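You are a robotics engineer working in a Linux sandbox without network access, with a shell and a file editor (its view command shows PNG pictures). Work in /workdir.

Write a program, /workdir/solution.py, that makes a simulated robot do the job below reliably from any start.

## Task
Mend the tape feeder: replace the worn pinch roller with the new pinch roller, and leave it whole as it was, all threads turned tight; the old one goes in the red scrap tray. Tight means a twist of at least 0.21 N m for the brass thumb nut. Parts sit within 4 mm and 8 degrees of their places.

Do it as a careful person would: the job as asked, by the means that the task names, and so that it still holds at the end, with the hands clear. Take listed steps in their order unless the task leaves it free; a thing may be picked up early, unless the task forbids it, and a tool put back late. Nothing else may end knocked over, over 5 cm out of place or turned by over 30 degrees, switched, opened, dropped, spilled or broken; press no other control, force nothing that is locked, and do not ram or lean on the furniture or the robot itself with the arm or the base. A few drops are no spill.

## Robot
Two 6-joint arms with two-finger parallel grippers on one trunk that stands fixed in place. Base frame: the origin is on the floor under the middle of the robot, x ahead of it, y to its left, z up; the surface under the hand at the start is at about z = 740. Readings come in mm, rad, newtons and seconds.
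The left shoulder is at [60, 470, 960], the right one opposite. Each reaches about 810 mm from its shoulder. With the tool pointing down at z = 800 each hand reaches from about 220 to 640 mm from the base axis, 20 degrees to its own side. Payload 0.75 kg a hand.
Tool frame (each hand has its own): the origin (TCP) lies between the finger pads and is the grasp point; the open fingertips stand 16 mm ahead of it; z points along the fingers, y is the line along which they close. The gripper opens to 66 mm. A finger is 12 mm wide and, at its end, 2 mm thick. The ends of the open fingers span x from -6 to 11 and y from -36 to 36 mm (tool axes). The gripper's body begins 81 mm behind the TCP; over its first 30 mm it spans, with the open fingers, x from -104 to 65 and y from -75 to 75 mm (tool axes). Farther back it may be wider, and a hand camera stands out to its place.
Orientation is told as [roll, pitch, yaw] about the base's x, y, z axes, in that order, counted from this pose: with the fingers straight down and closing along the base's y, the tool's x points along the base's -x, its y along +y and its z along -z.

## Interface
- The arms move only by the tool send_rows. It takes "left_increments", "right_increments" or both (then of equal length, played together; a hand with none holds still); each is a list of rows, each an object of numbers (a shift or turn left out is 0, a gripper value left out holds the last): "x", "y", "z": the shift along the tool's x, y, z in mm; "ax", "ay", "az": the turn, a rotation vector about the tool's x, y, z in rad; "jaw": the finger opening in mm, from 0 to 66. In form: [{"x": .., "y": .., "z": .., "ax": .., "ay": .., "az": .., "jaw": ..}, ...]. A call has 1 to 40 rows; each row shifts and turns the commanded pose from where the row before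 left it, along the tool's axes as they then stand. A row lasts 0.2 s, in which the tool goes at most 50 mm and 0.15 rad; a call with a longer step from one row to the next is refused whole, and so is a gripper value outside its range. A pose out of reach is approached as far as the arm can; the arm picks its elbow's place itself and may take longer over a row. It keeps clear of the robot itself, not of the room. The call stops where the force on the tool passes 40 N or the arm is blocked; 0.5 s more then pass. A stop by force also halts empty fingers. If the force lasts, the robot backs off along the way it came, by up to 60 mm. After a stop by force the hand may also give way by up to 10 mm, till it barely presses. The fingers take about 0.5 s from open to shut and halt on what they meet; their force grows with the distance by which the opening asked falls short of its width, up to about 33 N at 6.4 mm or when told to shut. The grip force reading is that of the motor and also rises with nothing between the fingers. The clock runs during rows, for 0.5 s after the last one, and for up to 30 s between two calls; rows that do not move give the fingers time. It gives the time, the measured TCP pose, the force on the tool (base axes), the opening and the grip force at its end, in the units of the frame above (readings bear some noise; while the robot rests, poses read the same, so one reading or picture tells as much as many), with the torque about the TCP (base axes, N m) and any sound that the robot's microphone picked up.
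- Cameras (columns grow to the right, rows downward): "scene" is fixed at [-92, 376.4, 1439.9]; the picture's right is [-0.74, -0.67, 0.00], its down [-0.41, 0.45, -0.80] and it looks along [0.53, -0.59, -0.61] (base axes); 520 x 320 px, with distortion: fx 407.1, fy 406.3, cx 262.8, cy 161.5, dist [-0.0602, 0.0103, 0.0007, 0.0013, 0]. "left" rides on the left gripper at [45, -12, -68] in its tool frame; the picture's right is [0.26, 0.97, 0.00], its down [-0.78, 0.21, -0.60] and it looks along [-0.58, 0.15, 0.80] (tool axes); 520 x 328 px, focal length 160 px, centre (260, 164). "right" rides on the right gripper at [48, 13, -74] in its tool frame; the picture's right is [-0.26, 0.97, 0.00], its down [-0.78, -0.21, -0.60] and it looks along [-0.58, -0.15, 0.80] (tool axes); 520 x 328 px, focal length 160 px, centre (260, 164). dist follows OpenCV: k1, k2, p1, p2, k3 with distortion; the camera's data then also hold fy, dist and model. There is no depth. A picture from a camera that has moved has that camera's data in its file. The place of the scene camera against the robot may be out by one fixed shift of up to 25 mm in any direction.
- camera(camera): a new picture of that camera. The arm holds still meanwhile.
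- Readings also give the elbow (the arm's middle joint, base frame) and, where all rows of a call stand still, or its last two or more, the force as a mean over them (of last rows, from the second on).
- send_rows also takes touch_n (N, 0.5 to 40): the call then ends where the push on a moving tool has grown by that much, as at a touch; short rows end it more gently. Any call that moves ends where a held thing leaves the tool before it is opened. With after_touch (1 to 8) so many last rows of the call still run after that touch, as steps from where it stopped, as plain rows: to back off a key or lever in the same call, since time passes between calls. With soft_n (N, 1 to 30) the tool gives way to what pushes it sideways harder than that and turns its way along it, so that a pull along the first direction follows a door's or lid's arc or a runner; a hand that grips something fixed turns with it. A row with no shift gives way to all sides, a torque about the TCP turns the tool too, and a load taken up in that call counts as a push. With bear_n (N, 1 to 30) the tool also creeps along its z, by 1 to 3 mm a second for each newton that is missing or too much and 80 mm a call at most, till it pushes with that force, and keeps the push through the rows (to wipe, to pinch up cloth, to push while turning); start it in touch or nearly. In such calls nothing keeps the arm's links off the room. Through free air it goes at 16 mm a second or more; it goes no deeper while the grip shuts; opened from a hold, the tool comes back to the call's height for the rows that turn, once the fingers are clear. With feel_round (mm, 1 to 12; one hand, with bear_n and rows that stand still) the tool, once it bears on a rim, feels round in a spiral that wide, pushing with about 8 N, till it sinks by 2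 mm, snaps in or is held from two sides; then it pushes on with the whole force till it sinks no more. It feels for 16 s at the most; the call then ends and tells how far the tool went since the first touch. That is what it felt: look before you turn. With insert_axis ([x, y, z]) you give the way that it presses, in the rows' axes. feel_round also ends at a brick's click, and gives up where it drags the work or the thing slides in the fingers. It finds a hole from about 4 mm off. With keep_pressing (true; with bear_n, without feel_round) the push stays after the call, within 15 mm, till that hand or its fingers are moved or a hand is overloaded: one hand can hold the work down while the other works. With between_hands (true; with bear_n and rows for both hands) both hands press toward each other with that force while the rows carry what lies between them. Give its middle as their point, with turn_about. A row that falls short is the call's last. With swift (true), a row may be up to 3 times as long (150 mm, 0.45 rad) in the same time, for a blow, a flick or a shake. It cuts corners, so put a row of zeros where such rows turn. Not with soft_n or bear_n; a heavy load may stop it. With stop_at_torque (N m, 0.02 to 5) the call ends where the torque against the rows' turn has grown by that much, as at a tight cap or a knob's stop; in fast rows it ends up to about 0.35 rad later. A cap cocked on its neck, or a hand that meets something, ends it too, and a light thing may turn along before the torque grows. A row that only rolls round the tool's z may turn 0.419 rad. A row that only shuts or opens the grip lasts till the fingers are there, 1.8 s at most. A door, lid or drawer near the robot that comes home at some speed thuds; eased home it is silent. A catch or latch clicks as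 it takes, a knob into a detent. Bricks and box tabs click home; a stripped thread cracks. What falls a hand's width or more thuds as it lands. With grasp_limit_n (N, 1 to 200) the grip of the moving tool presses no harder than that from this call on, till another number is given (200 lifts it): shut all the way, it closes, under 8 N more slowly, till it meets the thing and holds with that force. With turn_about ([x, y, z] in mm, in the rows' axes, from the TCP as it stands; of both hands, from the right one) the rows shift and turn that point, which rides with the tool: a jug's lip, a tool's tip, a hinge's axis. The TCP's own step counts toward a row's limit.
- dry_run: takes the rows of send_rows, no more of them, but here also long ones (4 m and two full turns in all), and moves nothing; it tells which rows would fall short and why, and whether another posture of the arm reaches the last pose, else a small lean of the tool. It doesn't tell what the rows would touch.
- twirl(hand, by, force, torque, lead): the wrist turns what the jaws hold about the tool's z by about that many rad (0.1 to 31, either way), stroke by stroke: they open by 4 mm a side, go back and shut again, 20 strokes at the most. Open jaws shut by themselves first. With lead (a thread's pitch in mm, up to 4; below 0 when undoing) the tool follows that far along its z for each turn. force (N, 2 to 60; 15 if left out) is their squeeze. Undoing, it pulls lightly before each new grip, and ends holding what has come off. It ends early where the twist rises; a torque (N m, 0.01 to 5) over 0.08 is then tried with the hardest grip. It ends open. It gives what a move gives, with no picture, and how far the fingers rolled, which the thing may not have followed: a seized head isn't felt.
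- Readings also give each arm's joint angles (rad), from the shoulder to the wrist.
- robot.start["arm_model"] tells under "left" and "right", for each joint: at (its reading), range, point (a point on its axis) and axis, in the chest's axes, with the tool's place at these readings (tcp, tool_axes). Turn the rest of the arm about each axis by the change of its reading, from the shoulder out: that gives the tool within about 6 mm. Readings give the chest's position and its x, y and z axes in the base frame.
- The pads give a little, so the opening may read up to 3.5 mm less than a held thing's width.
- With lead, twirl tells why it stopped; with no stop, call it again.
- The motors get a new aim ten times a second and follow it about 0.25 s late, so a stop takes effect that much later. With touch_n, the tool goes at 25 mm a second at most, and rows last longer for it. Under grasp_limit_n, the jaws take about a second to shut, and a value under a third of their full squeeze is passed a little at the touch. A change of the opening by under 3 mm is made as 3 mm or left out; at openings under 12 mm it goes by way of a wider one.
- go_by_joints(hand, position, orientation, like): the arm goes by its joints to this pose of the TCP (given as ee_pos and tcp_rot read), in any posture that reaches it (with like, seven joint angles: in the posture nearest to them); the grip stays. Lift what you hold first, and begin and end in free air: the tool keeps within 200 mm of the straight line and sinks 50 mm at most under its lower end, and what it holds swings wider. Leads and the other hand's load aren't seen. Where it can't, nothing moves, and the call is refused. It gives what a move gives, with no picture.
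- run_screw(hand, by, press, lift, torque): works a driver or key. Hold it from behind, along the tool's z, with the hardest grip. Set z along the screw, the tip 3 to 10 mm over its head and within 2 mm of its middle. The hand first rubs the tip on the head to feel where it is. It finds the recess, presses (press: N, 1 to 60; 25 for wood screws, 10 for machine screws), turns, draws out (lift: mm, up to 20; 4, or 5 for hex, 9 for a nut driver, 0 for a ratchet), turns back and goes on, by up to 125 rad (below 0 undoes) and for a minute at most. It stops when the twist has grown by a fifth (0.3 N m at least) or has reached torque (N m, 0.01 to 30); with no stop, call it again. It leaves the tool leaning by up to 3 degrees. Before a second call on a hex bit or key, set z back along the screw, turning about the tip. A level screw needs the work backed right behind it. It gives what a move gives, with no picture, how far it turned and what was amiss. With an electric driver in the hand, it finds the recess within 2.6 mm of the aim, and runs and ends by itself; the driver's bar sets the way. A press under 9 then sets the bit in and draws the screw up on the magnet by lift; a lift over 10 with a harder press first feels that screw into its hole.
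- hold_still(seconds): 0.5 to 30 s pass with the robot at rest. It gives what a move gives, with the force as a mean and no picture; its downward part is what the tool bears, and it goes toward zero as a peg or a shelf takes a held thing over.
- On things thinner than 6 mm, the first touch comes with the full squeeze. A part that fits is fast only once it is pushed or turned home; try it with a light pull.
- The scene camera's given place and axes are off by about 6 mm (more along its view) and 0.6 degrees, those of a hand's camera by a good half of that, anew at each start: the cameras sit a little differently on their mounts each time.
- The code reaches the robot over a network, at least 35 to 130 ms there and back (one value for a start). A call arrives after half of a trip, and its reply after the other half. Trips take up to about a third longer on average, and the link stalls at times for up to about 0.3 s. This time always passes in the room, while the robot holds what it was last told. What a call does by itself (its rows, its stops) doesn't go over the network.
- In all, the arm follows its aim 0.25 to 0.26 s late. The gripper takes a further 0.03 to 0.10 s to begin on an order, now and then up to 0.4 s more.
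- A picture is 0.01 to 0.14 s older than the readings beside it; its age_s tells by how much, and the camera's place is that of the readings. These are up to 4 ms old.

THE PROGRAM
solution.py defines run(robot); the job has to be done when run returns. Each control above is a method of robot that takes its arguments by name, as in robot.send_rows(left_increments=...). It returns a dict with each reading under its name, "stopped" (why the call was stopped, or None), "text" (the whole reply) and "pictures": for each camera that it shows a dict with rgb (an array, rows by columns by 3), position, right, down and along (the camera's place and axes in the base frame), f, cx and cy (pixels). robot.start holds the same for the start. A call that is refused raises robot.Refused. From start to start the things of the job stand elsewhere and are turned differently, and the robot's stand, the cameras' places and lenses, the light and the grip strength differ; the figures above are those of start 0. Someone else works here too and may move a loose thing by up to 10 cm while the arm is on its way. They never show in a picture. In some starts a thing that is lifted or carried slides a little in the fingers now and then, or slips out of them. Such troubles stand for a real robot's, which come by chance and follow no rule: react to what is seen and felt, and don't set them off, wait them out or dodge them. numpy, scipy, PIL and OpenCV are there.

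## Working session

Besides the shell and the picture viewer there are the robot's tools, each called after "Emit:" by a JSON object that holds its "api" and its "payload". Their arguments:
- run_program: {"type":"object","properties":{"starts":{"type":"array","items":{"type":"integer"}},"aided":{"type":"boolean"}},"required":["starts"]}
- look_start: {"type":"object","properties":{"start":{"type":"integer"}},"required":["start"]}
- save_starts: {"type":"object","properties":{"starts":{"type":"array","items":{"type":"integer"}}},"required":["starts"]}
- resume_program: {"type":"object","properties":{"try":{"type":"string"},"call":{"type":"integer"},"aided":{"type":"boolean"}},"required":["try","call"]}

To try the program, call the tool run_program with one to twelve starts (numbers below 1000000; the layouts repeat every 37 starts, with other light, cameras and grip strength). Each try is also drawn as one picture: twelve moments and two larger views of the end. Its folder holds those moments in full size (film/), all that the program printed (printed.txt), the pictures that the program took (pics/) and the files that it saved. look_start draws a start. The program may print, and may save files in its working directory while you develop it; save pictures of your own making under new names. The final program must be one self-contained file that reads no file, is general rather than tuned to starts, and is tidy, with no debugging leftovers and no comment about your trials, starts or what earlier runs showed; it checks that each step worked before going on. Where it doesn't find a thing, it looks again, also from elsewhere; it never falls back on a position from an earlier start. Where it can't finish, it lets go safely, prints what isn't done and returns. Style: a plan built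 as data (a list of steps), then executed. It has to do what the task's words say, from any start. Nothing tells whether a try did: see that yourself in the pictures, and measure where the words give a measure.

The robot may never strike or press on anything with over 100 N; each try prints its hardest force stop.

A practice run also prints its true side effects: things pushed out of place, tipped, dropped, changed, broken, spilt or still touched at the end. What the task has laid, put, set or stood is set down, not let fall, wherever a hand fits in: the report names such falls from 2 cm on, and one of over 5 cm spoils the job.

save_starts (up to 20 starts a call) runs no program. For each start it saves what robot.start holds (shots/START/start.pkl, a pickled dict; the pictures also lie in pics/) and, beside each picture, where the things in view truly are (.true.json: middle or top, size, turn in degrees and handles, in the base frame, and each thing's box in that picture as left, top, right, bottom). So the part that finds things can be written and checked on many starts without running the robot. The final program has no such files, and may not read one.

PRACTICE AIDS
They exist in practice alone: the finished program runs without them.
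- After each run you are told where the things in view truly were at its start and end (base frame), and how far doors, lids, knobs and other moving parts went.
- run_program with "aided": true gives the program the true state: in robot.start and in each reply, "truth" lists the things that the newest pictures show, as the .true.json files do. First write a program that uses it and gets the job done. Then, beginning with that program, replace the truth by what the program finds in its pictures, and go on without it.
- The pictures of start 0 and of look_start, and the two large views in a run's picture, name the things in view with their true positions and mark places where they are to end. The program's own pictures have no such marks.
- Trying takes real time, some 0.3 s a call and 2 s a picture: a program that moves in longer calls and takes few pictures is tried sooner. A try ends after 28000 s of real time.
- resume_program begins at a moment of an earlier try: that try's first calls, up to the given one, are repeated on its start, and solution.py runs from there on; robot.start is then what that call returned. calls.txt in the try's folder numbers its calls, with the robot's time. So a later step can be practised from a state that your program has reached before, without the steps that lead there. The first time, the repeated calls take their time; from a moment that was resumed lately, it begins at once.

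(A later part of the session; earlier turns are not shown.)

Emit:
{"api": "run_program", "payload": {"starts": [12,17,19,24,25,26,27,28,29,30,31,32], "aided": true}}

```text
start 12: the program ran to its end; ended at 879 s after 641 calls; force stops 0; side effects: none; picture: runs/027_start12/film.png
truly, at the start (base frame, mm): tape feeder frame middle [337.0, 81.0, 794.0], turned -152.0 degrees; drive roller middle [337.0, 81.0, 772.0], turned -152.0 degrees; new pinch roller middle [523.0, -21.0, 758.0], turned 129.0 degrees; pressure bridge middle [337.0, 81.0, 826.0], turned -152.0 degrees; brass thumb nut middle [398.0, 113.0, 843.0], turned -152.0 degrees; brass thumb nut middle [275.0, 48.0, 843.0], turned -152.0 degrees; worn pinch roller middle [337.0, 81.0, 806.0], turned -152.0 degrees; red scrap tray top [354.0, -144.0, 744.0], turned 8.0 degrees; red scrap tray middle [354.0, -144.0, 760.0], turned 8.0 degrees; roller rest middle [475.0, 250.0, 755.0], turned -90.0 degrees; leaflet middle [694.0, 102.0, 873.0], turned -91.0 degrees
truly, at the end (base frame, mm): tape feeder frame middle [337.0, 81.0, 794.0], turned -152.0 degrees; drive roller middle [336.0, 81.0, 772.0], turned -153.0 degrees; new pinch roller middle [336.0, 80.0, 806.0], turned 28.0 degrees; pressure bridge middle [337.0, 81.0, 826.0], turned -152.0 degrees; brass thumb nut middle [399.0, 114.0, 843.0], turned -142.0 degrees; brass thumb nut middle [275.0, 49.0, 843.0], turned -97.0 degrees; worn pinch roller middle [347.0, -147.0, 762.0], turned 8.0 degrees; red scrap tray top [355.0, -143.0, 744.0], turned 8.0 degrees; square sign block middle [305.0, -520.0, 755.0], turned -104.0 degrees; aluminium spacer middle [380.0, -520.0, 751.0], turned -85.0 degrees;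 size letter block middle [305.0, -600.0, 755.0], turned -10.0 degrees; cotton word block middle [460.0, -515.0, 755.0], turned -84.0 degrees; thumb nut middle [380.0, -600.0, 745.0], turned 0.0 degrees; wash tub block middle [455.0, -600.0, 755.0], turned -82.0 degrees; roller rest middle [475.0, 250.0, 755.0], turned -90.0 degrees; red scrap tray middle [355.0, -143.0, 760.0], turned 8.0 degrees
The feeder is mended.

start 17: the program ran to its end; ended at 903 s after 651 calls; force stops 0; side effects: none; picture: runs/027_start17/film.png
truly, at the start (base frame, mm): tape feeder frame middle [335.0, 118.0, 794.0], turned -76.0 degrees; drive roller middle [335.0, 118.0, 772.0], turned -76.0 degrees; new pinch roller middle [487.0, 81.0, 758.0], turned 11.0 degrees; pressure bridge middle [335.0, 118.0, 826.0], turned -76.0 degrees; brass thumb nut middle [318.0, 186.0, 843.0], turned -76.0 degrees; brass thumb nut middle [352.0, 51.0, 843.0], turned -76.0 degrees; worn pinch roller middle [335.0, 118.0, 806.0], turned -76.0 degrees; red scrap tray top [432.0, -106.0, 744.0], turned 147.0 degrees; red scrap tray middle [432.0, -106.0, 760.0], turned 147.0 degrees; roller rest middle [525.0, 300.0, 755.0], turned -90.0 degrees
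truly, at the end (base frame, mm): tape feeder frame middle [335.0, 119.0, 794.0], turned -76.0 degrees; drive roller middle [335.0, 119.0, 772.0], turned -76.0 degrees; new pinch roller middle [335.0, 119.0, 806.0], turned -76.0 degrees; pressure bridge middle [335.0, 119.0, 826.0], turned -76.0 degrees; brass thumb nut middle [319.0, 187.0, 843.0], turned -166.0 degrees; brass thumb nut middle [352.0, 51.0, 843.0], turned -140.0 degrees; worn pinch roller middle [442.0, -113.0, 762.0], turned -34.0 degrees; red scrap tray top [432.0, -106.0, 744.0], turned 147.0 degrees; square sign block middle [355.0, -470.0, 755.0], turned -104.0 degrees; size letter block middle [355.0, -550.0, 755.0], turned -10.0 degrees; aluminium spacer middle [430.0, -470.0, 751.0], turned -85.0 degrees; thumb nut middle [430.0, -550.0, 745.0], turned 0.0 degrees; cotton word block middle [510.0, -465.0, 755.0], turned -84.0 degrees; wash tub block middle [505.0, -550.0, 755.0], turned -82.0 degrees; roller rest middle [525.0, 300.0, 755.0], turned -90.0 degrees
The feeder is mended.

start 19: the program ran to its end; ended at 1041 s after 746 calls; force stops 0; side effects: none; picture: runs/027_start19/film.png
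truly, at the start (base frame, mm): tape feeder frame middle [249.0, 233.0, 794.0], turned -79.0 degrees; drive roller middle [249.0, 233.0, 772.0], turned -79.0 degrees; new pinch roller middle [332.0, 377.0, 758.0], turned -55.0 degrees; pressure bridge middle [249.0, 233.0, 826.0], turned -79.0 degrees; brass thumb nut middle [235.0, 301.0, 843.0], turned -79.0 degrees; brass thumb nut middle [262.0, 164.0, 843.0], turned -79.0 degrees; worn pinch roller middle [249.0, 233.0, 806.0], turned -79.0 degrees; red scrap tray top [555.0, 103.0, 744.0], turned -45.0 degrees; leaflet middle [503.0, 491.0, 873.0], turned -45.0 degrees; roller rest middle [194.0, 477.0, 755.0], turned -45.0 degrees; red scrap tray middle [555.0, 103.0, 760.0], turned -45.0 degrees
truly, at the end (base frame, mm): tape feeder frame middle [247.0, 232.0, 794.0], turned -79.0 degrees; drive roller middle [247.0, 232.0, 772.0], turned -79.0 degrees; new pinch roller middle [247.0, 232.0, 806.0], turned -79.0 degrees; pressure bridge middle [247.0, 231.0, 826.0], turned -79.0 degrees; brass thumb nut middle [234.0, 301.0, 843.0], turned -83.0 degrees; brass thumb nut middle [260.0, 163.0, 843.0], turned -160.0 degrees; worn pinch roller middle [571.0, 99.0, 762.0], turned 135.0 degrees; red scrap tray top [559.0, 100.0, 744.0], turned -45.0 degrees; leaflet middle [503.0, 491.0, 873.0], turned -45.0 degrees; roller rest middle [194.0, 477.0, 755.0], turned -45.0 degrees
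Trying to screw the first thumb nut tight: the thumb nut is not where it was.
The feeder is mended.

start 24: the program ran to its end; ended at 1036 s after 762 calls; force stops 0; side effects: none; picture: runs/027_start24/film.png
truly, at the start (base frame, mm): tape feeder frame middle [479.0, 161.0, 794.0], turned -142.0 degrees; drive roller middle [479.0, 161.0, 772.0], turned -142.0 degrees; new pinch roller middle [396.0, 410.0, 758.0], turned 152.0 degrees; pressure bridge middle [479.0, 161.0, 826.0], turned -142.0 degrees; brass thumb nut middle [534.0, 204.0, 843.0], turned -142.0 degrees; brass thumb nut middle [423.0, 118.0, 843.0], turned -142.0 degrees; worn pinch roller middle [479.0, 161.0, 806.0], turned -142.0 degrees; red scrap tray top [565.0, -170.0, 744.0], turned -90.0 degrees; roller rest middle [575.0, 350.0, 755.0], turned -90.0 degrees; leaflet middle [720.0, 158.0, 873.0], turned -90.0 degrees
truly, at the end (base frame, mm): tape feeder frame middle [478.0, 162.0, 794.0], turned -142.0 degrees; drive roller middle [478.0, 162.0, 772.0], turned -142.0 degrees; new pinch roller middle [479.0, 163.0, 806.0], turned -142.0 degrees; pressure bridge middle [479.0, 162.0, 826.0], turned -141.0 degrees; brass thumb nut middle [533.0, 205.0, 843.0], turned -132.0 degrees; brass thumb nut middle [423.0, 118.0, 843.0], turned -116.0 degrees; square sign block middle [405.0, -420.0, 755.0], turned -104.0 degrees; size letter block middle [405.0, -500.0, 755.0], turned -10.0 degrees; aluminium spacer middle [480.0, -420.0, 751.0], turned -85.0 degrees; thumb nut middle [480.0, -500.0, 745.0], turned 0.0 degrees; cotton word block middle [560.0, -415.0, 755.0], turned -84.0 degrees; wash tub block middle [555.0, -500.0, 755.0], turned -82.0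 degrees; roller rest middle [575.0, 350.0, 755.0], turned -90.0 degrees
Trying to put the worn roller in the scrap tray: the worn pinch roller is not where it was.
Trying to lay the new roller in the feeder: the held thing left the tool.
The feeder is mended.

start 25: the program ran to its end; ended at 965 s after 731 calls; force stops 0; side effects: none; picture: runs/027_start25/film.png
truly, at the start (base frame, mm): tape feeder frame middle [382.0, 41.0, 794.0], turned -46.0 degrees; drive roller middle [382.0, 41.0, 772.0], turned -46.0 degrees; new pinch roller middle [313.0, 247.0, 758.0], turned -91.0 degrees; pressure bridge middle [382.0, 41.0, 826.0], turned -46.0 degrees; brass thumb nut middle [334.0, 92.0, 843.0], turned -46.0 degrees; brass thumb nut middle [431.0, -10.0, 843.0], turned -46.0 degrees; worn pinch roller middle [382.0, 41.0, 806.0], turned -46.0 degrees; red scrap tray top [465.0, -270.0, 744.0], turned -90.0 degrees; red scrap tray middle [465.0, -270.0, 760.0], turned -90.0 degrees; roller rest middle [475.0, 250.0, 755.0], turned -90.0 degrees; leaflet middle [702.0, 89.0, 873.0], turned -88.0 degrees
truly, at the end (base frame, mm): tape feeder frame middle [381.0, 41.0, 794.0], turned -46.0 degrees; drive roller middle [381.0, 41.0, 772.0], turned -46.0 degrees; new pinch roller middle [382.0, 39.0, 806.0], turned -46.0 degrees; pressure bridge middle [382.0, 40.0, 826.0], turned -45.0 degrees; brass thumb nut middle [332.0, 91.0, 843.0], turned -88.0 degrees; brass thumb nut middle [430.0, -9.0, 843.0], turned -75.0 degrees; worn pinch roller middle [454.0, -270.0, 762.0], turned 90.0 degrees; red scrap tray top [466.0, -269.0, 744.0], turned -90.0 degrees; square sign block middle [305.0, -520.0, 755.0], turned -104.0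 degrees; aluminium spacer middle [380.0, -520.0, 751.0], turned -85.0 degrees; size letter block middle [305.0, -600.0, 755.0], turned -10.0 degrees; cotton word block middle [460.0, -515.0, 755.0], turned -84.0 degrees; thumb nut middle [380.0, -600.0, 745.0], turned 0.0 degrees; red scrap tray middle [466.0, -269.0, 760.0], turned -90.0 degrees; wash tub block middle [455.0, -600.0, 755.0], turned -82.0 degrees; roller rest middle [475.0, 250.0, 755.0], turned -90.0 degrees
Trying to screw the second thumb nut tight: the fingers missed the thumb nut.
The feeder is mended.

start 26: the program ran to its end; ended at 1485 s after 1165 calls; force stops 0; side effects: none; picture: runs/027_start26/film.png
truly, at the start (base frame, mm): tape feeder frame middle [378.0, -118.0, 794.0], turned -100.0 degrees; drive roller middle [378.0, -118.0, 772.0], turned -100.0 degrees; new pinch roller middle [464.0, 17.0, 758.0], turned 1.0 degrees; pressure bridge middle [378.0, -118.0, 826.0], turned -100.0 degrees; brass thumb nut middle [390.0, -49.0, 843.0], turned -100.0 degrees; brass thumb nut middle [367.0, -187.0, 843.0], turned -100.0 degrees; worn pinch roller middle [378.0, -118.0, 806.0], turned -100.0 degrees; red scrap tray top [465.0, -370.0, 744.0], turned -90.0 degrees; red scrap tray middle [465.0, -370.0, 760.0], turned -90.0 degrees; roller rest middle [475.0, 150.0, 755.0], turned -90.0 degrees; aluminium spacer middle [380.0, -620.0, 751.0], turned -85.0 degrees; square sign block middle [305.0, -620.0, 755.0], turned -104.0 degrees; cotton word block middle [460.0, -615.0, 755.0], turned -84.0 degrees; leaflet middle [722.0, -164.0, 873.0], turned -89.0 degrees
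truly, at the end (base frame, mm): tape feeder frame middle [378.0, -118.0, 794.0], turned -100.0 degrees; drive roller middle [378.0, -118.0, 772.0], turned -100.0 degrees; new pinch roller middle [378.0, -117.0, 806.0], turned -100.0 degrees; pressure bridge middle [378.0, -118.0, 826.0], turned -99.0 degrees; brass thumb nut middle [390.0, -49.0, 843.0], turned 98.0 degrees; brass thumb nut middle [366.0, -187.0, 843.0], turned -102.0 degrees; worn pinch roller middle [466.0, -370.0, 762.0], turned -90.0 degrees; red scrap tray top [467.0, -369.0, 744.0], turned -90.0 degrees; red scrap tray middle [467.0, -369.0, 760.0], turned -90.0 degrees; square sign block middle [305.0, -620.0, 755.0], turned -104.0 degrees; aluminium spacer middle [380.0, -620.0, 751.0], turned -85.0 degrees; cotton word block middle [460.0, -615.0, 755.0], turned -84.0 degrees; size letter block middle [305.0, -700.0, 755.0], turned -10.0 degrees; thumb nut middle [380.0, -700.0, 745.0], turned 0.0 degrees; wash tub block middle [455.0, -700.0, 755.0], turned -82.0 degrees
Trying to screw the second thumb nut tight: the thumb nut is not in its place.
The feeder is mended.

start 27: the program ran to its end; ended at 985 s after 710 calls; force stops 0; side effects: none; picture: runs/027_start27/film.png
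truly, at the start (base frame, mm): tape feeder frame middle [347.0, 15.0, 794.0], turned -11.0 degrees; drive roller middle [347.0, 15.0, 772.0], turned -11.0 degrees; new pinch roller middle [322.0, 201.0, 758.0], turned 64.0 degrees; pressure bridge middle [347.0, 15.0, 826.0], turned -11.0 degrees; brass thumb nut middle [278.0, 28.0, 843.0], turned -11.0 degrees; brass thumb nut middle [416.0, 2.0, 843.0], turned -11.0 degrees; worn pinch roller middle [347.0, 15.0, 806.0], turned -11.0 degrees; red scrap tray top [465.0, -170.0, 744.0], turned -90.0 degrees; red scrap tray middle [465.0, -170.0, 760.0], turned -90.0 degrees; roller rest middle [475.0, 350.0, 755.0], turned -90.0 degrees; square sign block middle [305.0, -420.0, 755.0], turned -104.0 degrees; aluminium spacer middle [380.0, -420.0, 751.0], turned -85.0 degrees; leaflet middle [709.0, 199.0, 873.0], turned -87.0 degrees; size letter block middle [305.0, -500.0, 755.0], turned -10.0 degrees
truly, at the end (base frame, mm): tape feeder frame middle [347.0, 15.0, 794.0], turned -10.0 degrees; drive roller middle [347.0, 15.0, 772.0], turned -10.0 degrees; new pinch roller middle [349.0, 15.0, 806.0], turned 170.0 degrees; pressure bridge middle [348.0, 16.0, 826.0], turned -10.0 degrees; brass thumb nut middle [278.0, 28.0, 843.0], turned -19.0 degrees; brass thumb nut middle [416.0, 3.0, 843.0], turned 27.0 degrees; worn pinch roller middle [466.0, -157.0, 762.0], turned 90.0 degrees; red scrap tray top [468.0, -168.0, 744.0], turned -90.0 degrees; square sign block middle [305.0, -420.0, 755.0], turned -104.0 degrees; size letter block middle [305.0, -500.0, 755.0], turned -10.0 degrees; aluminium spacer middle [380.0, -420.0, 751.0], turned -85.0 degrees; thumb nut middle [380.0, -500.0, 745.0],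 turned 0.0 degrees; cotton word block middle [460.0, -415.0, 755.0], turned -84.0 degrees; wash tub block middle [455.0, -500.0, 755.0], turned -82.0 degrees; roller rest middle [475.0, 350.0, 755.0], turned -90.0 degrees; type holder middle [385.0, -690.0, 757.0], turned -90.0 degrees
Trying to put the worn roller in the scrap tray: the scrap tray is not where it was.
The feeder is mended.

start 28: the program ran to its end; ended at 1472 s after 1086 calls; force stops 0; side effects: none; picture: runs/027_start28/film.png
truly, at the start (base frame, mm): tape feeder frame middle [363.0, -52.0, 794.0], turned -120.0 degrees; drive roller middle [363.0, -52.0, 772.0], turned -120.0 degrees; new pinch roller middle [572.0, -4.0, 758.0], turned -92.0 degrees; pressure bridge middle [363.0, -52.0, 826.0], turned -120.0 degrees; brass thumb nut middle [398.0, 9.0, 843.0], turned -120.0 degrees; brass thumb nut middle [328.0, -113.0, 843.0], turned -120.0 degrees; worn pinch roller middle [363.0, -52.0, 806.0], turned -120.0 degrees; red scrap tray top [387.0, -314.0, 744.0], turned -163.0 degrees; red scrap tray middle [387.0, -314.0, 760.0], turned -163.0 degrees; leaflet middle [741.0, -257.0, 873.0], turned -100.0 degrees; roller rest middle [525.0, 50.0, 755.0], turned -90.0 degrees; cotton word block middle [510.0, -715.0, 755.0], turned -84.0 degrees
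truly, at the end (base frame, mm): tape feeder frame middle [363.0, -52.0, 794.0], turned -120.0 degrees; drive roller middle [363.0, -52.0, 772.0], turned -120.0 degrees; new pinch roller middle [362.0, -53.0, 806.0], turned -120.0 degrees; pressure bridge middle [362.0, -52.0, 826.0], turned -121.0 degrees; brass thumb nut middle [398.0, 8.0, 843.0], turned -34.0 degrees; brass thumb nut middle [327.0, -112.0, 843.0], turned -169.0 degrees; worn pinch roller middle [385.0, -313.0, 762.0], turned -164.0 degrees; red scrap tray top [388.0, -314.0, 744.0], turned -163.0 degrees; red scrap tray middle [388.0, -314.0, 760.0], turned -163.0 degrees; square sign block middle [355.0, -720.0, 755.0], turned -104.0 degrees
Trying to take off the pressure bridge: the held thing left the tool.
Trying to take off the pressure bridge: the pressure bridge is nowhere to be seen.
Trying to lay the new roller in the feeder: the new pinch roller is not where it was.
Trying to lay the new roller in the feeder: the right hand is held up.
Trying to lay the new roller in the feeder: the new pinch roller is not where it was.
Trying to lay the new roller in the feeder: the right hand is held up.
The feeder is mended.

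start 29: the program ran to its end; ended at 883 s after 632 calls; force stops 0; side effects: none; picture: runs/027_start29/film.png
truly, at the start (base frame, mm): tape feeder frame middle [350.0, 88.0, 794.0], turned -67.0 degrees; drive roller middle [350.0, 88.0, 772.0], turned -67.0 degrees; new pinch roller middle [398.0, 341.0, 758.0], turned -96.0 degrees; pressure bridge middle [350.0, 88.0, 826.0], turned -67.0 degrees; brass thumb nut middle [323.0, 153.0, 843.0], turned -67.0 degrees; brass thumb nut middle [377.0, 23.0, 843.0], turned -67.0 degrees; worn pinch roller middle [350.0, 88.0, 806.0], turned -67.0 degrees; red scrap tray top [515.0, -220.0, 744.0], turned -90.0 degrees; red scrap tray middle [515.0, -220.0, 760.0], turned -90.0 degrees; roller rest middle [525.0, 300.0, 755.0], turned -90.0 degrees
truly, at the end (base frame, mm): tape feeder frame middle [349.0, 87.0, 794.0], turned -67.0 degrees; drive roller middle [348.0, 87.0, 772.0], turned -67.0 degrees; new pinch roller middle [348.0, 87.0, 806.0], turned -68.0 degrees; pressure bridge middle [348.0, 86.0, 826.0], turned -67.0 degrees; brass thumb nut middle [322.0, 152.0, 843.0], turned -132.0 degrees; brass thumb nut middle [376.0, 23.0, 843.0], turned -114.0 degrees; worn pinch roller middle [515.0, -219.0, 762.0], turned 90.0 degrees; red scrap tray top [518.0, -218.0, 744.0], turned -90.0 degrees; square sign block middle [355.0, -470.0, 755.0], turned -104.0 degrees; size letter block middle [355.0, -550.0, 755.0], turned -10.0 degrees; aluminium spacer middle [430.0, -470.0, 751.0], turned -85.0 degrees; thumb nut middle [430.0, -550.0, 745.0], turned 0.0 degrees; cotton word block middle [510.0, -465.0, 755.0], turned -84.0 degrees; wash tub block middle [505.0, -550.0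, 755.0], turned -82.0 degrees; roller rest middle [525.0, 300.0, 755.0], turned -90.0 degrees; red scrap tray middle [518.0, -218.0, 760.0], turned -90.0 degrees
The feeder is mended.

start 30: the program ran to its end; ended at 1202 s after 903 calls; force stops 0; side effects: none; picture: runs/027_start30/film.png
truly, at the start (base frame, mm): tape feeder frame middle [392.0, 12.0, 794.0], turned -163.0 degrees; drive roller middle [392.0, 12.0, 772.0], turned -163.0 degrees; new pinch roller middle [322.0, 148.0, 758.0], turned 26.0 degrees; pressure bridge middle [392.0, 12.0, 826.0], turned -163.0 degrees; brass thumb nut middle [459.0, 32.0, 843.0], turned -163.0 degrees; brass thumb nut middle [325.0, -8.0, 843.0], turned -163.0 degrees; worn pinch roller middle [392.0, 12.0, 806.0], turned -163.0 degrees; red scrap tray top [465.0, -270.0, 744.0], turned -90.0 degrees; roller rest middle [475.0, 250.0, 755.0], turned -90.0 degrees; red scrap tray middle [465.0, -270.0, 760.0], turned -90.0 degrees; leaflet middle [689.0, -73.0, 873.0], turned -100.0 degrees
truly, at the end (base frame, mm): tape feeder frame middle [392.0, 12.0, 794.0], turned -163.0 degrees; drive roller middle [392.0, 12.0, 772.0], turned -163.0 degrees; new pinch roller middle [393.0, 12.0, 806.0], turned 17.0 degrees; pressure bridge middle [393.0, 12.0, 826.0], turned -163.0 degrees; brass thumb nut middle [459.0, 32.0, 843.0], turned -115.0 degrees; brass thumb nut middle [325.0, -8.0, 843.0], turned 108.0 degrees; worn pinch roller middle [461.0, -269.0, 762.0], turned -91.0 degrees; red scrap tray top [465.0, -270.0, 744.0], turned -90.0 degrees; square sign block middle [305.0, -520.0, 755.0], turned -104.0 degrees; aluminium spacer middle [380.0, -520.0, 751.0], turned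 -85.0 degrees; size letter block middle [305.0, -600.0, 755.0], turned -10.0 degrees; cotton word block middle [460.0, -515.0, 755.0], turned -84.0 degrees; thumb nut middle [380.0, -600.0, 745.0], turned 0.0 degrees; red scrap tray middle [465.0, -270.0, 760.0], turned -90.0 degrees; wash tub block middle [455.0, -600.0, 755.0], turned -82.0 degrees; roller rest middle [475.0, 250.0, 755.0], turned -90.0 degrees
Trying to lay the new roller in the feeder: the new pinch roller is not where it was.
The feeder is mended.

start 31: the program ran to its end; ended at 877 s after 651 calls; force stops 0; side effects: none; picture: runs/027_start31/film.png
truly, at the start (base frame, mm): tape feeder frame middle [396.0, -146.0, 794.0], turned -58.0 degrees; drive roller middle [396.0, -146.0, 772.0], turned -58.0 degrees; new pinch roller middle [525.0, 41.0, 758.0], turned 44.0 degrees; pressure bridge middle [396.0, -146.0, 826.0], turned -58.0 degrees; brass thumb nut middle [358.0, -86.0, 843.0], turned -58.0 degrees; brass thumb nut middle [433.0, -205.0, 843.0], turned -58.0 degrees; worn pinch roller middle [396.0, -146.0, 806.0], turned -58.0 degrees; red scrap tray top [465.0, -370.0, 744.0], turned -90.0 degrees; roller rest middle [475.0, 150.0, 755.0], turned -90.0 degrees; leaflet middle [695.0, -131.0, 873.0], turned -89.0 degrees; red scrap tray middle [465.0, -370.0, 760.0], turned -90.0 degrees
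truly, at the end (base frame, mm): tape feeder frame middle [396.0, -146.0, 794.0], turned -58.0 degrees; drive roller middle [396.0, -146.0, 772.0], turned -58.0 degrees; new pinch roller middle [395.0, -146.0, 806.0], turned 122.0 degrees; pressure bridge middle [396.0, -145.0, 826.0], turned -58.0 degrees; brass thumb nut middle [358.0, -86.0, 843.0], turned -8.0 degrees; brass thumb nut middle [433.0, -205.0, 843.0], turned 3.0 degrees; worn pinch roller middle [465.0, -379.0, 762.0], turned -90.0 degrees; red scrap tray top [466.0, -370.0, 744.0], turned -90.0 degrees; red scrap tray middle [466.0, -370.0, 760.0], turned -90.0 degrees; square sign block middle [305.0, -620.0, 755.0], turned -104.0 degrees; aluminium spacer middle [380.0, -620.0, 751.0], turned -85.0 degrees; cotton word block middle [460.0, -615.0, 755.0], turned -84.0 degrees; size letter block middle [305.0, -700.0, 755.0], turned -10.0 degrees; thumb nut middle [380.0, -700.0, 745.0], turned 0.0 degrees; wash tub block middle [455.0, -700.0, 755.0], turned -82.0 degrees
The feeder is mended.

start 32: the program ran to its end; ended at 893 s after 642 calls; force stops 0; side effects: none; picture: runs/027_start32/film.png
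truly, at the start (base frame, mm): tape feeder frame middle [504.0, 225.0, 794.0], turned -82.0 degrees; drive roller middle [504.0, 225.0, 772.0], turned -82.0 degrees; new pinch roller middle [346.0, 366.0, 758.0], turned 63.0 degrees; pressure bridge middle [504.0, 225.0, 826.0], turned -82.0 degrees; brass thumb nut middle [494.0, 294.0, 843.0], turned -82.0 degrees; brass thumb nut middle [514.0, 155.0, 843.0], turned -82.0 degrees; worn pinch roller middle [504.0, 225.0, 806.0], turned -82.0 degrees; red scrap tray top [515.0, -20.0, 744.0], turned -90.0 degrees; red scrap tray middle [515.0, -20.0, 760.0], turned -90.0 degrees; roller rest middle [525.0, 500.0, 755.0], turned -90.0 degrees; square sign block middle [355.0, -270.0, 755.0], turned -104.0 degrees; aluminium spacer middle [430.0, -270.0, 751.0], turned -85.0 degrees; leaflet middle [719.0, 314.0, 873.0], turned -89.0 degrees; size letter block middle [355.0, -350.0, 755.0], turned -10.0 degrees; thumb nut middle [430.0, -350.0, 745.0], turned 0.0 degrees; wash tub block middle [505.0, -350.0, 755.0], turned -82.0 degrees
truly, at the end (base frame, mm): tape feeder frame middle [504.0, 224.0, 794.0], turned -82.0 degrees; drive roller middle [505.0, 224.0, 772.0], turned -82.0 degrees; new pinch roller middle [504.0, 226.0, 806.0], turned -82.0 degrees; pressure bridge middle [505.0, 225.0, 826.0], turned -82.0 degrees; brass thumb nut middle [495.0, 294.0, 843.0], turned -159.0 degrees; brass thumb nut middle [514.0, 155.0, 843.0], turned -169.0 degrees; worn pinch roller middle [510.0, -30.0, 762.0], turned 90.0 degrees; red scrap tray top [518.0, -23.0, 744.0], turned -90.0 degrees; size letter block middle [355.0, -350.0, 755.0], turned -10.0 degrees; square sign block middle [355.0, -270.0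, 755.0], turned -104.0 degrees; thumb nut middle [430.0, -350.0, 745.0], turned 0.0 degrees; type holder middle [435.0, -540.0, 757.0], turned -90.0 degrees; aluminium spacer middle [430.0, -270.0, 751.0], turned -85.0 degrees; wash tub block middle [505.0, -350.0, 755.0], turned -82.0 degrees; roller rest middle [525.0, 500.0, 755.0], turned -90.0 degrees; cotton word block middle [510.0, -265.0, 755.0], turned -84.0 degrees
The feeder is mended.
```

```bash
cd /workdir/dev; python3 sum.py 027 | cut -c1-200; cat > ctx.sh <<'E'
#!/bin/bash
# ctx.sh run start line n
sed -n "$(($3-${4:-10})),$3p" /workdir/runs/$1_start$2/out.txt | grep -v "  nudge" | cut -c1-${5:-290}
E
chmod +x ctx.sh
```

```text
027_start12 OK tight 0.41/0.00 0.45/0.00 nudges mean 1.4 max 10 take z -3.0..0.9 back z -1.3..8.7 xy 1.9
027_start17 OK tight 0.41/0.00 0.42/0.00 nudges mean 1.6 max 6 take z -2.2..1.0 back z -1.2..8.6 xy 2.3
027_start19 OK tight 0.45/0.00 0.49/0.00 nudges mean 1.4 max 7 take z -1.6..0.6 back z -1.8..9.3 xy 2.2
    moved tray[5:286-287] 3mm 0°
    560 to screw the first thumb nut tight: the thumb nut is not where it was.
027_start24 OK tight 0.44/0.00 0.42/0.00 nudges mean 1.4 max 6 take z -4.5..2.8 back z -2.2..10.9 xy 2.4
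    413 to put the worn roller in the scrap tray: the worn pinch roller is not where it was.
    507 to lay the new roller in the feeder: the held thing left the tool.
027_start25 OK tight 0.40/0.00 0.48/0.06 nudges mean 1.7 max 6 take z -3.4..1.5 back z -3.1..8.3 xy 2.5
    740 to screw the second thumb nut tight: the fingers missed the thumb nut.
027_start26 OK tight 0.47/0.00 0.41/0.00 nudges mean 1.2 max 4 take z -2.2..1.7 back z -1.5..12.6 xy 2.6
    998 to screw the second thumb nut tight: the thumb nut is not in its place.
027_start27 OK tight 0.43/0.00 0.45/0.06 nudges mean 1.4 max 6 take z -1.5..1.4 back z -2.0..11.6 xy 1.8
    moved tray[5:354-355] 3mm 0°
    401 to put the worn roller in the scrap tray: the scrap tray is not where it was.
027_start28 OK tight 0.42/0.00 0.41/0.00 nudges mean 2.1 max 36 take z -3.8..1.5 back z -2.5..10.9 xy 2.6
    moved rest[6:475-476] 3mm -2° | rest[6:612-613] 5mm -2°
    365 to take off the pressure bridge: the held thing left the tool.
    436 to take off the pressure bridge: the pressure bridge is nowhere to be seen.
    617 to lay the new roller in the feeder: the new pinch roller is not where it was.
    684 to lay the new roller in the feeder: the right hand is held up.
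    734 to lay the new roller in the feeder: the new pinch roller is not where it was.
    803 to lay the new roller in the feeder: the right hand is held up.
027_start29 OK tight 0.41/0.00 0.46/0.00 nudges mean 1.4 max 4 take z -1.7..1.3 back z -1.1..9.1 xy 2.4
    moved tray[5:286-287] 4mm 0°
027_start30 OK tight 0.43/0.00 0.78/0.06 nudges mean 1.9 max 11 take z -3.8..1.9 back z -2.7..11.4 xy 2.2
    428 to lay the new roller in the feeder: the new pinch roller is not where it was.
027_start31 OK tight 0.41/0.00 0.43/0.00 nudges mean 1.3 max 6 take z -2.7..0.4 back z -1.6..8.1 xy 1.8
027_start32 OK tight 0.47/0.00 0.42/0.00 nudges mean 1.4 max 6 take z -3.6..0.6 back z -1.5..8.0 xy 1.6
    moved tray[5:283-284] 4mm 0°
```

```bash
cd /workdir/dev; for a in "24 413 8" "25 740 12" "26 998 14" "27 401 7" "30 428 8"; do set -- $a; echo "=== $a"; ./ctx.sh 027 $1 $2 $3 260; done; grep -B12 "TIGHT 0.78" ../runs/027_start30/out.txt | cut -c1-220
```

```text
=== 24 413 8
     truth [479.0, 162.0, 794.0] -142.0 [('new pinch', [-87.3, -246.5, 18.0], 152.0, 0), ('pressure ', [-235.8, -232.0, 11.0], 179.0, 0), ('brass thu', [-108.2, -122.3, 6.0], -127.0, 0), ('brass thu', [24.2, -150.9, 6.0], 179.0, 0), ('worn pinc', [181.0, 69.2,
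     fit 2 share 0.78 [-0.  -0.8  0.2] [-0.   0.5 -0. ]
  WAY worn pinch roller right lean 7 direct
  travel l t 461.2 inF [ 17.7 308.2 320.4] miss [ 2.3 -1.7  0.4] [-0.  -0.4 -0.1] lag [ -9 -29   4   0   5  -2] q6 -0.04 F [5.3, -1.8, 1.9] [-0.07, -0.17, 0.02] jaw 53.4 0.1
  travel r t 467.2 inF [-181.6  -63.9   85.2] miss [-0.4  1.3 -0.9] [-0.  -0.2 -0.3] lag [ 0 -9  6  1 -5 -4] q6 -1.10 F [2.5, 2.4, 1.9] [-0.11, 0.1, -0.01] jaw 54.0 0.0
  [pic 56 call 293 right]
     truth [479.0, 162.0, 794.0] -142.0 [('new pinch', [-87.3, -246.5, 18.0], 152.0, 0), ('pressure ', [-235.8, -232.0, 11.0], 179.0, 0), ('brass thu', [-108.2, -122.3, 6.0], -127.0, 0), ('brass thu', [24.2, -150.9, 6.0], 179.0, 0), ('worn pinc', [237.7, 83.3,
     fit 2 share 0.16 [ -8.9 -10.8   0. ] [0.  0.1 8.5]
Trying to put the worn roller in the scrap tray: the worn pinch roller is not where it was.
=== 25 740 12
  travel r t 725.5 inF [188.8 -18.5  82.1] miss [-0.8  0.5  3.6] [ 0.3 -0.2 -0. ] lag [ 2  3 -7  1  1 -4] q6 -0.08 F [2.0, 1.2, 2.2] [-0.1, 0.17, 0.0] jaw 45.4 0.1
  [pic 84 call 531 right]
     truth [381.0, 41.0, 794.0] -46.0 [('new pinch', [2.1, -0.7, 66.0], -46.0, 0), ('pressure ', [1.4, 0.0, 86.0], -45.0, 0), ('brass thu', [-70.0, -0.5, 103.0], -88.0, 0), ('brass thu', [191.2, -16.5, 6.0], -68.0, 0), ('worn pinc', [274.4, -163.5, 22.0], 90.0
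     fit 2 share 0.78 [-0.4 -0.1  0.4] [-0.1 -0.5  0. ]
  [pic 85 call 533 right]
     truth [381.0, 41.0, 794.0] -46.0 [('new pinch', [2.1, -0.7, 66.0], -46.0, 0), ('pressure ', [1.4, 0.0, 86.0], -45.0, 0), ('brass thu', [-70.0, -0.5, 103.0], -88.0, 0), ('brass thu', [210.9, -6.2, 6.0], -70.0, 0), ('worn pinc', [274.4, -163.5, 22.0], 90.0,
     fit 2 share 0.86 [ 2.2 -3.2 -0.6] [-0.1 -0.3  0. ]
  settle r t 728.4 inF [193.7 -17.6  23.7] miss [-0.3 -1.2  0.4] [-0.1  0.  -0. ] lag [  4  -5 -15   4  -2  -3] q6 -0.09 F [-8.3, -7.6, 1.6] [-0.14, 0.11, 0.02] jaw 45.4 0.0
  settle r t 730.0 inF [193.1 -16.4  17.8] miss [ 0.1 -0.  -0.6] [ 0.  -0.1  0. ] lag [  3  -6 -11  -2   5   4] q6 -0.09 F [-3.3, -3.4, 2.9] [0.02, 0.07, -0.04] jaw 45.2 0.1
Trying to screw the second thumb nut tight: the fingers missed the thumb nut.
=== 26 998 14
  lower r t 1005.2 inF [ 69.    0.6 125.4] miss [ 0.1 -0.2  4.9] [ 0.1 -0.   0. ] lag [ -1  -1   3   0 -12   6] q6 -0.46 F [-2.4, -3.9, 7.9] [-0.17, 0.09, 0.0] jaw 26.2 33.2
  [pic 95 call 763 right]
     truth [378.0, -118.0, 794.0] -100.0 [('new pinch', [-1.0, -0.2, 66.0], -100.0, 13), ('pressure ', [-0.0, 0.0, 86.0], -99.0, 0), ('brass thu', [-65.6, -2.4, 110.0], -76.0, 41), ('brass thu', [70.0, 0.2, 103.0], -102.0, 0), ('worn pinc', [232.9, 130.4, 22.0
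     fit 23 share 0.49 [-0.2  0.6  0.8] [-0.2  0.2 -0.1]
     fit 2 share 0.49 [-1.9  0.9 -3.9] [-0.2 -0.2 -0. ]
     seen thumb nut [-1.9  0.9  2.1] True
  travel r t 1014.5 inF [ 69.3   0.  166.6] miss [-0.1 -0.6 -0.3] [0.1 0.  0.1] lag [  3  -4 -19  -2   6   8] q6 -0.00 F [-7.0, -9.8, -2.0] [0.13, -0.13, -0.01] jaw 45.1 0.0
  [pic 96 call 766 right]
     truth [378.0, -118.0, 794.0] -100.0 [('new pinch', [-1.0, -0.2, 66.0], -100.0, 13), ('pressure ', [-0.0, 0.0, 86.0], -99.0, 0), ('brass thu', [-65.6, -2.4, 110.0], -76.0, 41), ('brass thu', [70.0, 0.2, 103.0], -102.0, 0), ('worn pinc', [232.9, 130.4, 22.0
     fit 23 share 0.45 [ 0.  -0.3  0.3] [ 0.1  0.2 -0.1]
  [pic 97 call 768 right]
     truth [378.0, -118.0, 794.0] -100.0 [('new pinch', [-1.0, -0.2, 66.0], -100.0, 13), ('pressure ', [-0.0, 0.0, 86.0], -99.0, 0), ('brass thu', [-65.6, -2.4, 110.0], -76.0, 41), ('brass thu', [70.0, 0.2, 103.0], -102.0, 0), ('worn pinc', [232.9, 130.4, 22.0
     fit 23 share 0.58 [-0.3  0.5  0.3] [-0.4 -0.2 -0.3]
     fit 2 share 0.35 [-1.3  0.5  3.1] [ 0.8 -0.4  0. ]
Trying to screw the second thumb nut tight: the thumb nut is not in its place.
=== 27 401 7
     truth [347.0, 15.0, 794.0] -10.0 [('new pinch', [-56.9, 178.8, 18.0], 64.0, 0), ('pressure ', [-86.3, 379.8, 11.0], -59.0, 0), ('brass thu', [62.4, 147.1, 6.0], 7.0, 0), ('brass thu', [144.3, 114.8, 6.0], 26.0, 0), ('worn pinc', [0.2, -1.0, 100.0], -11.0,
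     fit 2 share 0.73 [-1.3 -0.   0.2] [ 0.  -0.7 -0. ]
     grip True [ 4.6 -0.   5. ] z axis [ 0.02 -0.01 -1.  ]
  travel r t 444.7 inF [ 170.7 -155.9  146.4] miss [-1.2 -2.2 -8.6] [-0.7  0.5  0.2] lag [ -2 -16  -8   2   1  -3] q6 -1.01 F [4.6, 3.1, 0.6] [-0.18, 0.17, 0.01] jaw 35.5 33.4
  [pic 53 call 287 right]
     truth [347.0, 15.0, 794.0] -10.0 [('new pinch', [-56.9, 178.8, 18.0], 64.0, 0), ('pressure ', [-86.3, 379.8, 11.0], -59.0, 0), ('brass thu', [62.4, 147.1, 6.0], 7.0, 0), ('brass thu', [144.3, 114.8, 6.0], 26.0, 0), ('worn pinc', [169.5, -161.0, 142.0], 91
     fit 9 share 0.23 [-3.2  5.9  0. ] [ 0.1 -0.  -0.5]
Trying to put the worn roller in the scrap tray: the scrap tray is not where it was.
=== 30 428 8
==== MARK 6 call 301 t 488.1
  STEP lay the new roller in the feeder
  WAY new pinch roller left lean 0 direct
  travel r t 494.6 inF [-214.6 -385.8  321. ] miss [-0.8  1.3  1. ] [ 0.  -0.5  0.2] lag [ -9 -17  -3   2   8   0] q6 -0.01 F [5.4, 1.5, 3.0] [0.06, -0.17, 0.04] jaw 53.5 0.0
  travel l t 499.6 inF [-28.9 149.4  86.8] miss [-1.8 -2.3  0.9] [-0.  -0.1  0.1] lag [-5 -3  0  3 -4 -6] q6 1.45 F [1.5, -1.5, 2.8] [0.11, 0.09, 0.03] jaw 53.2 0.0
  [pic 56 call 307 left]
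     truth [392.0, 12.0, 794.0] -163.0 [('new pinch', [80.9, -149.2, 18.0], 25.0, 0), ('pressure ', [-22.9, -310.9, 11.0], 59.0, 0), ('brass thu', [-156.7, -81.7, 6.0], -150.0, 0), ('brass thu', [148.7, 188.8, 6.0], 156.0, 0), ('worn pinc', [16.2, 288.9, 22.0]
     fit 2 share 0.21 [-13.6   4.8   0.8] [ 0.   0.1 -4.3]
Trying to lay the new roller in the feeder: the new pinch roller is not where it was.
  turn 0.86>0.97 h -0.02 twist 0.30 l t 1180.6 inF [ 67.6   1.1 113.7] miss [0. 0. 0.] [0. 0. 0.] lag [ -1 -10  -1  -6  -2 -28] q6 -0.94 F [-9.6, 9.4, 0.1] [-0.15, 0.35, 0.29] jaw 26.3 33.4
  turn 0.97>1.05 h -0.01 twist 0.29 l t 1181.7 inF [ 67.7   1.1 113.6] miss [0. 0. 0.] [0. 0. 0.] lag [  0  -8  -6  -6   2 -31] q6 -1.01 F [9.8, -11.4, 11.7] [0.18, 0.76, 0.28] jaw 26.3 33.2
  turn 1.05>1.13 h -0.01 twist 0.32 l t 1182.6 inF [ 67.6   1.2 113.5] miss [0. 0. 0.] [0. 0. 0.] lag [ -1  -6 -10  -5   5 -28] q6 -1.10 F [7.7, -10.0, 11.1] [0.25, 0.76, 0.32] jaw 26.3 32.8
  turn 1.13>1.19 h -0.01 twist 0.32 l t 1183.5 inF [ 67.5   1.2 113.6] miss [0. 0. 0.] [0. 0. 0.] lag [ -1  -8  -4  -5   0 -28] q6 -1.16 F [-9.7, 10.7, 0.6] [-0.23, 0.25, 0.31] jaw 26.3 33.3
  turn 1.19>1.25 h -0.01 twist 0.38 l t 1184.3 inF [ 67.6   1.2 113.5] miss [0. 0. 0.] [0. 0. 0.] lag [ -1  -7  -7  -5   2 -35] q6 -1.22 F [9.3, -12.2, 11.7] [0.26, 0.74, 0.38] jaw 26.6 33.6
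  turn 1.25>1.28 h -0.00 twist 0.35 l t 1185.2 inF [ 67.5   1.2 113.6] miss [0. 0. 0.] [0. 0. 0.] lag [ -1  -6  -9  -6   3 -27] q6 -1.25 F [-6.6, 6.6, 3.0] [0.0, 0.19, 0.35] jaw 26.6 32.9
  turn 1.28>1.32 h -0.01 twist 0.32 l t 1186.0 inF [ 67.5   1.2 113.6] miss [0. 0. 0.] [0. 0. 0.] lag [ -1  -7  -7  -6   1 -30] q6 -1.29 F [-9.8, 10.8, 0.2] [-0.27, 0.18, 0.31] jaw 26.6 32.9
  turn 1.32>1.38 h -0.01 twist 0.37 l t 1186.9 inF [ 67.5   1.2 113.5] miss [0. 0. 0.] [0. 0. 0.] lag [ -1  -6  -9  -4   4 -37] q6 -1.34 F [6.6, -9.1, 9.9] [0.19, 0.63, 0.37] jaw 26.6 33.1
  turn 1.38>1.41 h -0.00 twist 0.39 l t 1187.8 inF [ 67.4   1.2 113.6] miss [0. 0. 0.] [0. 0. 0.] lag [ -1  -6  -8  -6   3 -31] q6 -1.38 F [-7.9, 7.9, 1.7] [-0.11, 0.1, 0.38] jaw 26.6 32.8
  turn 1.41>1.43 h -0.00 twist 0.38 l t 1188.7 inF [ 67.5   1.2 113.4] miss [0. 0. 0.] [0. 0. 0.] lag [  0  -6  -9  -6   3 -31] q6 -1.40 F [6.8, -8.9, 11.0] [0.55, 0.67, 0.39] jaw 26.6 33.0
  turn 1.43>1.46 h -0.00 twist 0.33 l t 1189.7 inF [ 67.4   1.1 113.5] miss [0. 0. 0.] [0. 0. 0.] lag [ -1 -12   3  -7  -6 -25] q6 -1.43 F [-4.8, 4.6, 3.9] [0.08, 0.32, 0.33] jaw 26.6 33.1
  turn 1.46>1.51 h -0.01 twist 0.78 l t 1190.6 inF [ 67.4   1.2 113.4] miss [0. 0. 0.] [0. 0. 0.] lag [ -1  -8  -5  -7   0 -58] q6 -1.45 F [9.3, -11.8, 11.6] [0.46, 0.71, 0.78] jaw 26.6 33.0
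  TIGHT 0.78 lean 0.06
```

```bash
cd /workdir/dev; sed -n '365,850p' ../runs/027_start28/out.txt | grep -v "mount\|travel\|\[pic\|search \(blue\|red\)\|fit 1[0-9]\|fit 2[0-9]\|truth\|  step\| fit 5" | awk '/nudge/{n++; if(n%6!=1) next} {print}' | cut -c1-215 | head -120
```

```text
Trying to take off the pressure bridge: the held thing left the tool.
==== MARK 4 recover 250 call 250 t 413.2
     search wood [('0.83', (516, 48, 740, 90))]
     search brass [('0.70', (476, -136, 746, 0))]
     search brass [('0.71', (400, 168, 746, 0))]
     search orange [('0.57', (536, 8, 758, 15))]
     search white [('0.05', (336, 4, 757, 45))]
  MAP {'first nut': (476, -136, 746, 0), 'second nut': (400, 168, 746, 0), 'bridge': None, 'worn roller': (355, -46, 806, 59), 'new roller': (536, 8, 758, 15), 'tray': (372, -312, 740, 15), 'rest': (516, 48, 740, 90
Trying to take off the pressure bridge: the pressure bridge is nowhere to be seen.
==== MARK 4 recover 301 call 301 t 483.0
     search white [('0.68', (356, -28, 768, 60))]
     search white [('0.74', (356, -40, 803, 60))]
     search white [('0.82', (352, -52, 838, 60))]
     search white [('0.65', (348, -56, 854, 60))]
     seen pressure bridge [-0.8 -0.6 -0.2] True
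     search wood [('0.81', (516, 48, 740, 90))]
     search brass [('0.63', (476, -136, 746, 0))]
     search brass [('0.77', (400, 168, 746, 0))]
     search orange [('0.61', (536, 8, 758, 15))]
  MAP {'first nut': (476, -136, 746, 0), 'second nut': (400, 168, 746, 0), 'bridge': (353, -53, 832, 60), 'worn roller': (353, -53, 806, 60), 'new roller': (536, 8, 758, 15), 'tray': (372, -316, 740, 15), 'rest': (5
  WAY pressure bridge right lean 0 direct
      nudge r t 581.4 inF [-19.9  -0.4 103.5] miss [ 0.4 -0.1 -1.5] [ 0.  -0.1  0.1] lag [ -2  -6 -12   1   2   3] q6 -0.10 F [-5.8, -7.4, 0.9] [0.09, -0.09, 0.05] jaw 45.8 0.0
  settle r t 581.4 inF [-19.9  -0.4 103.5] miss [ 0.4 -0.1 -1.5] [ 0.  -0.1  0.1] lag [ -2  -6 -12   1   2   3] q6 -0.10 F [-5.8, -7.4, 0.9] [0.09, -0.09, 0.05] jaw 45.8 0.0
  settle r t 582.1 inF [-19.6  -0.5 100.2] miss [0.7 0.1 0.2] [-0.2 -0.1 -0. ] lag [ 0 -7  3  5 -6 -3] q6 -0.10 F [1.7, 2.6, 2.7] [-0.18, 0.11, -0.03] jaw 45.8 0.1
  lift True r t 590.9 inF [-21.1  -0.6 124.5] miss [0. 0. 0.] [0. 0. 0.] lag [ -2 -52 -13   3   2   2] q6 -0.10 F [0.0, 1.6, -6.8] [0.19, -0.11, 0.03] jaw 27.4 32.9
     grip True [-19.8  -0.2   7.8] z axis [-0.    0.02 -1.  ]
     bare True (550, -180, 757, 90)
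     grip True [-19.2  -0.4   8.7] z axis [ 0.02  0.03 -1.  ]
  lower r t 602.6 inF [ -23.1 -245.1   25.8] miss [2.1 0.2 7.7] [ 0.2 -0.5  0. ] lag [  3  -1 -11   3   1  -4] q6 -1.08 F [5.7, 3.7, 12.6] [-0.36, 0.25, -0.11] jaw 27.4 32.6
==== MARK 5 call 381 t 605.6
  STEP put the worn roller in the scrap tray
  WAY worn pinch roller right lean 0 direct
  settle r t 615.4 inF [ 2.9  0.  79.3] miss [-0.1 -0.1  0.3] [-0.1  0.1  0. ] lag [ 3 -6 -4 -2 -7  0] q6 -0.10 F [-2.8, -4.7, 1.6] [-0.05, 0.07, -0.02] jaw 53.3 0.0
  settle r t 616.2 inF [ 4.1 -0.  75. ] miss [0.6 0.9 1. ] [ 0.2 -0.   0.1] lag [ 3 -5  1 -2 -3  2] q6 -0.10 F [1.8, 1.3, 2.7] [-0.23, 0.18, -0.04] jaw 53.3 0.1
  lift True r t 627.5 inF [  3.1   0.6 108.6] miss [0. 0. 0.] [0. 0. 0.] lag [  1 -57 -14  -3   4   7] q6 -0.11 F [-0.3, 0.6, -7.2] [0.17, -0.18, -0.01] jaw 35.5 32.7
     fit 2 share 0.71 [-0.2 -0.1  0.4] [-0.  -0.8  0.5]
     grip True [ 4.7 -0.1  9. ] z axis [ 0.01  0.   -1.  ]
     fit 9 share 0.51 [ 2.4  1.6 -3.4] [0.4 0.  0.9]
     fit 2 share 0.68 [-0.1  0.   0.9] [ 0.  -0.3 -0.1]
     fit 2 share 0.68 [-0.1  0.   0.9] [ 0.  -0.3 -0.1]
     grip True [ 4.8 -0.1  8.1] z axis [ 0.02  0.   -1.  ]
  lower r t 639.8 inF [-210.9 -154.6   31.4] miss [ 0.2 -0.6 12.8] [ 0.1 -0.2 -0.1] lag [  4   9 -12   0  -6   1] q6 0.15 F [-6.3, -3.5, 12.5] [-0.04, -0.02, -0.03] jaw 35.5 33.0
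     fit 2 share 0.67 [-0.2  0.7  0.2] [ 0.  -0.4 -0.3]
==== MARK 6 call 414 t 642.8
  STEP lay the new roller in the feeder
  WAY new pinch roller right lean 28 direct
     fit 2 share 0.16 [-2.6  5.2 -0.5] [-0.   0.  -4.3]
Trying to lay the new roller in the feeder: the new pinch roller is not where it was.
==== MARK 6 recover 418 call 418 t 653.1
     search wood [('0.82', (516, 48, 740, 90))]
     search brass [('0.61', (472, -136, 746, 0))]
     search brass [('0.81', (400, 164, 746, 0))]
     search white [('0.81', (552, -184, 757, 90))]
     search orange [('0.58', (564, -8, 758, 90))]
  MAP {'first nut': (472, -136, 746, 0), 'second nut': (400, 164, 746, 0), 'bridge': (552, -184, 757, 90), 'worn roller': (374, -314, 764, 16), 'new roller': (564, -8, 758, 90), 'tray': (372, -312, 740, 15), 'rest':
  WAY new pinch roller right lean 31 direct
     fit 2 share 0.80 [3.5 0.5 0.1] [-0.  -0.4 -2. ]
     fit 2 share 0.75 [0.5 0.5 0.7] [-0.1 -0.6 -0.1]
      nudge r t 711.7 inF [ 140.  -159.7   47. ] miss [ 4.   3.8 15.9] [ 1.1 -1.1 -0.2] lag [  0  12   9   5   0 -11] q6 2.47 F [5.7, 4.0, 11.8] [-0.23, 0.62, 0.02] jaw 53.2 0.0
      nudge r t 716.4 inF [ 140.  -159.6   46.8] miss [ 4.   3.9 15.7] [ 1.2 -1.1 -0.3] lag [  0  13   8   5   5 -14] q6 2.47 F [4.7, 4.9, 12.2] [-0.05, 0.64, -0.09] jaw 53.0 0.2
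      nudge r t 721.1 inF [ 140.1 -159.6   46.5] miss [ 4.   4.  15.4] [ 1.1 -0.9 -0. ] lag [ 1 10 17 -5 -4  0] q6 2.46 F [6.1, 6.1, 13.7] [-0.14, 0.61, -0.04] jaw 53.0 0.1
Trying to lay the new roller in the feeder: the right hand is held up.
==== MARK 6 recover 475 call 475 t 721.9
     search wood [('0.82', (516, 48, 740, 90))]
     search brass [('0.79', (472, -136, 746, 0))]
     search brass [('0.78', (400, 164, 746, 0))]
     search white [('0.78', (552, -180, 757, 90))]
     search orange [('0.58', (540, -12, 758, 158))]
  MAP {'first nut': (472, -136, 746, 0), 'second nut': (400, 164, 746, 0), 'bridge': (552, -180, 757, 90), 'worn roller': (374, -314, 764, 16), 'new roller': (540, -12, 758, 158), 'tray': (372, -316, 740, 15), 'rest
  WAY new pinch roller right lean 22 direct
     fit 2 share 0.30 [ 24.2 -10.1  -0.1] [-0.  -0.4 20.1]
Trying to lay the new roller in the feeder: the new pinch roller is not where it was.
==== MARK 6 recover 513 call 513 t 774.0
     search wood [('0.83', (516, 48, 740, 90))]
     search brass [('0.74', (476, -136, 746, 0))]
     search brass [('0.78', (400, 164, 746, 0))]
     search white [('0.79', (552, -184, 757, 90))]
     search orange [('0.59', (568, -4, 758, 90))]
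  MAP {'first nut': (476, -136, 746, 0), 'second nut': (400, 164, 746, 0), 'bridge': (552, -184, 757, 90), 'worn roller': (374, -314, 764, 16), 'new roller': (568, -4, 758, 90), 'tray': (372, -316, 740, 15), 'rest':
  WAY new pinch roller right lean 34 direct
     fit 2 share 0.81 [0.  3.5 1.6] [ 0.   0.1 -2.8]
     fit 2 share 0.84 [ 0.1 -0.3 -1.2] [ 0.  -0.2  0. ]
      nudge r t 837.7 inF [ 137.8 -163.3   37.3] miss [3.6 0.7 6.8] [ 1.  -0.2 -1.2] lag [  5   6   7   1  11 -29] q6 2.09 F [5.3, 2.9, 10.0] [0.26, 0.3, -0.1] jaw 53.2 0.1
      nudge r t 842.4 inF [ 137.5 -162.8   37.3] miss [3.1 0.6 6.8] [ 1. -0. -1.] lag [  5   6   8  -4   7 -24] q6 2.08 F [-0.5, -1.7, 9.5] [0.31, 0.24, -0.12] jaw 53.2 0.2
Trying to lay the new roller in the feeder: the right hand is held up.
==== MARK 6 recover 570 call 570 t 846.4
     search wood [('0.83', (512, 48, 740, 90))]
     search brass [('0.56', (472, -136, 746, 0))]
     search brass [('0.76', (400, 168, 746, 0))]
     search white [('0.77', (552, -180, 757, 90))]
     search orange [('0.58', (568, -4, 758, 90))]
  MAP {'first nut': (472, -136, 746, 0), 'second nut': (400, 168, 746, 0), 'bridge': (552, -180, 757, 90), 'worn roller': (374, -314, 764, 16), 'new roller': (568, -4, 758, 90), 'tray': (372, -316, 740, 15), 'rest':
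  WAY new pinch roller right lean 29 direct
```

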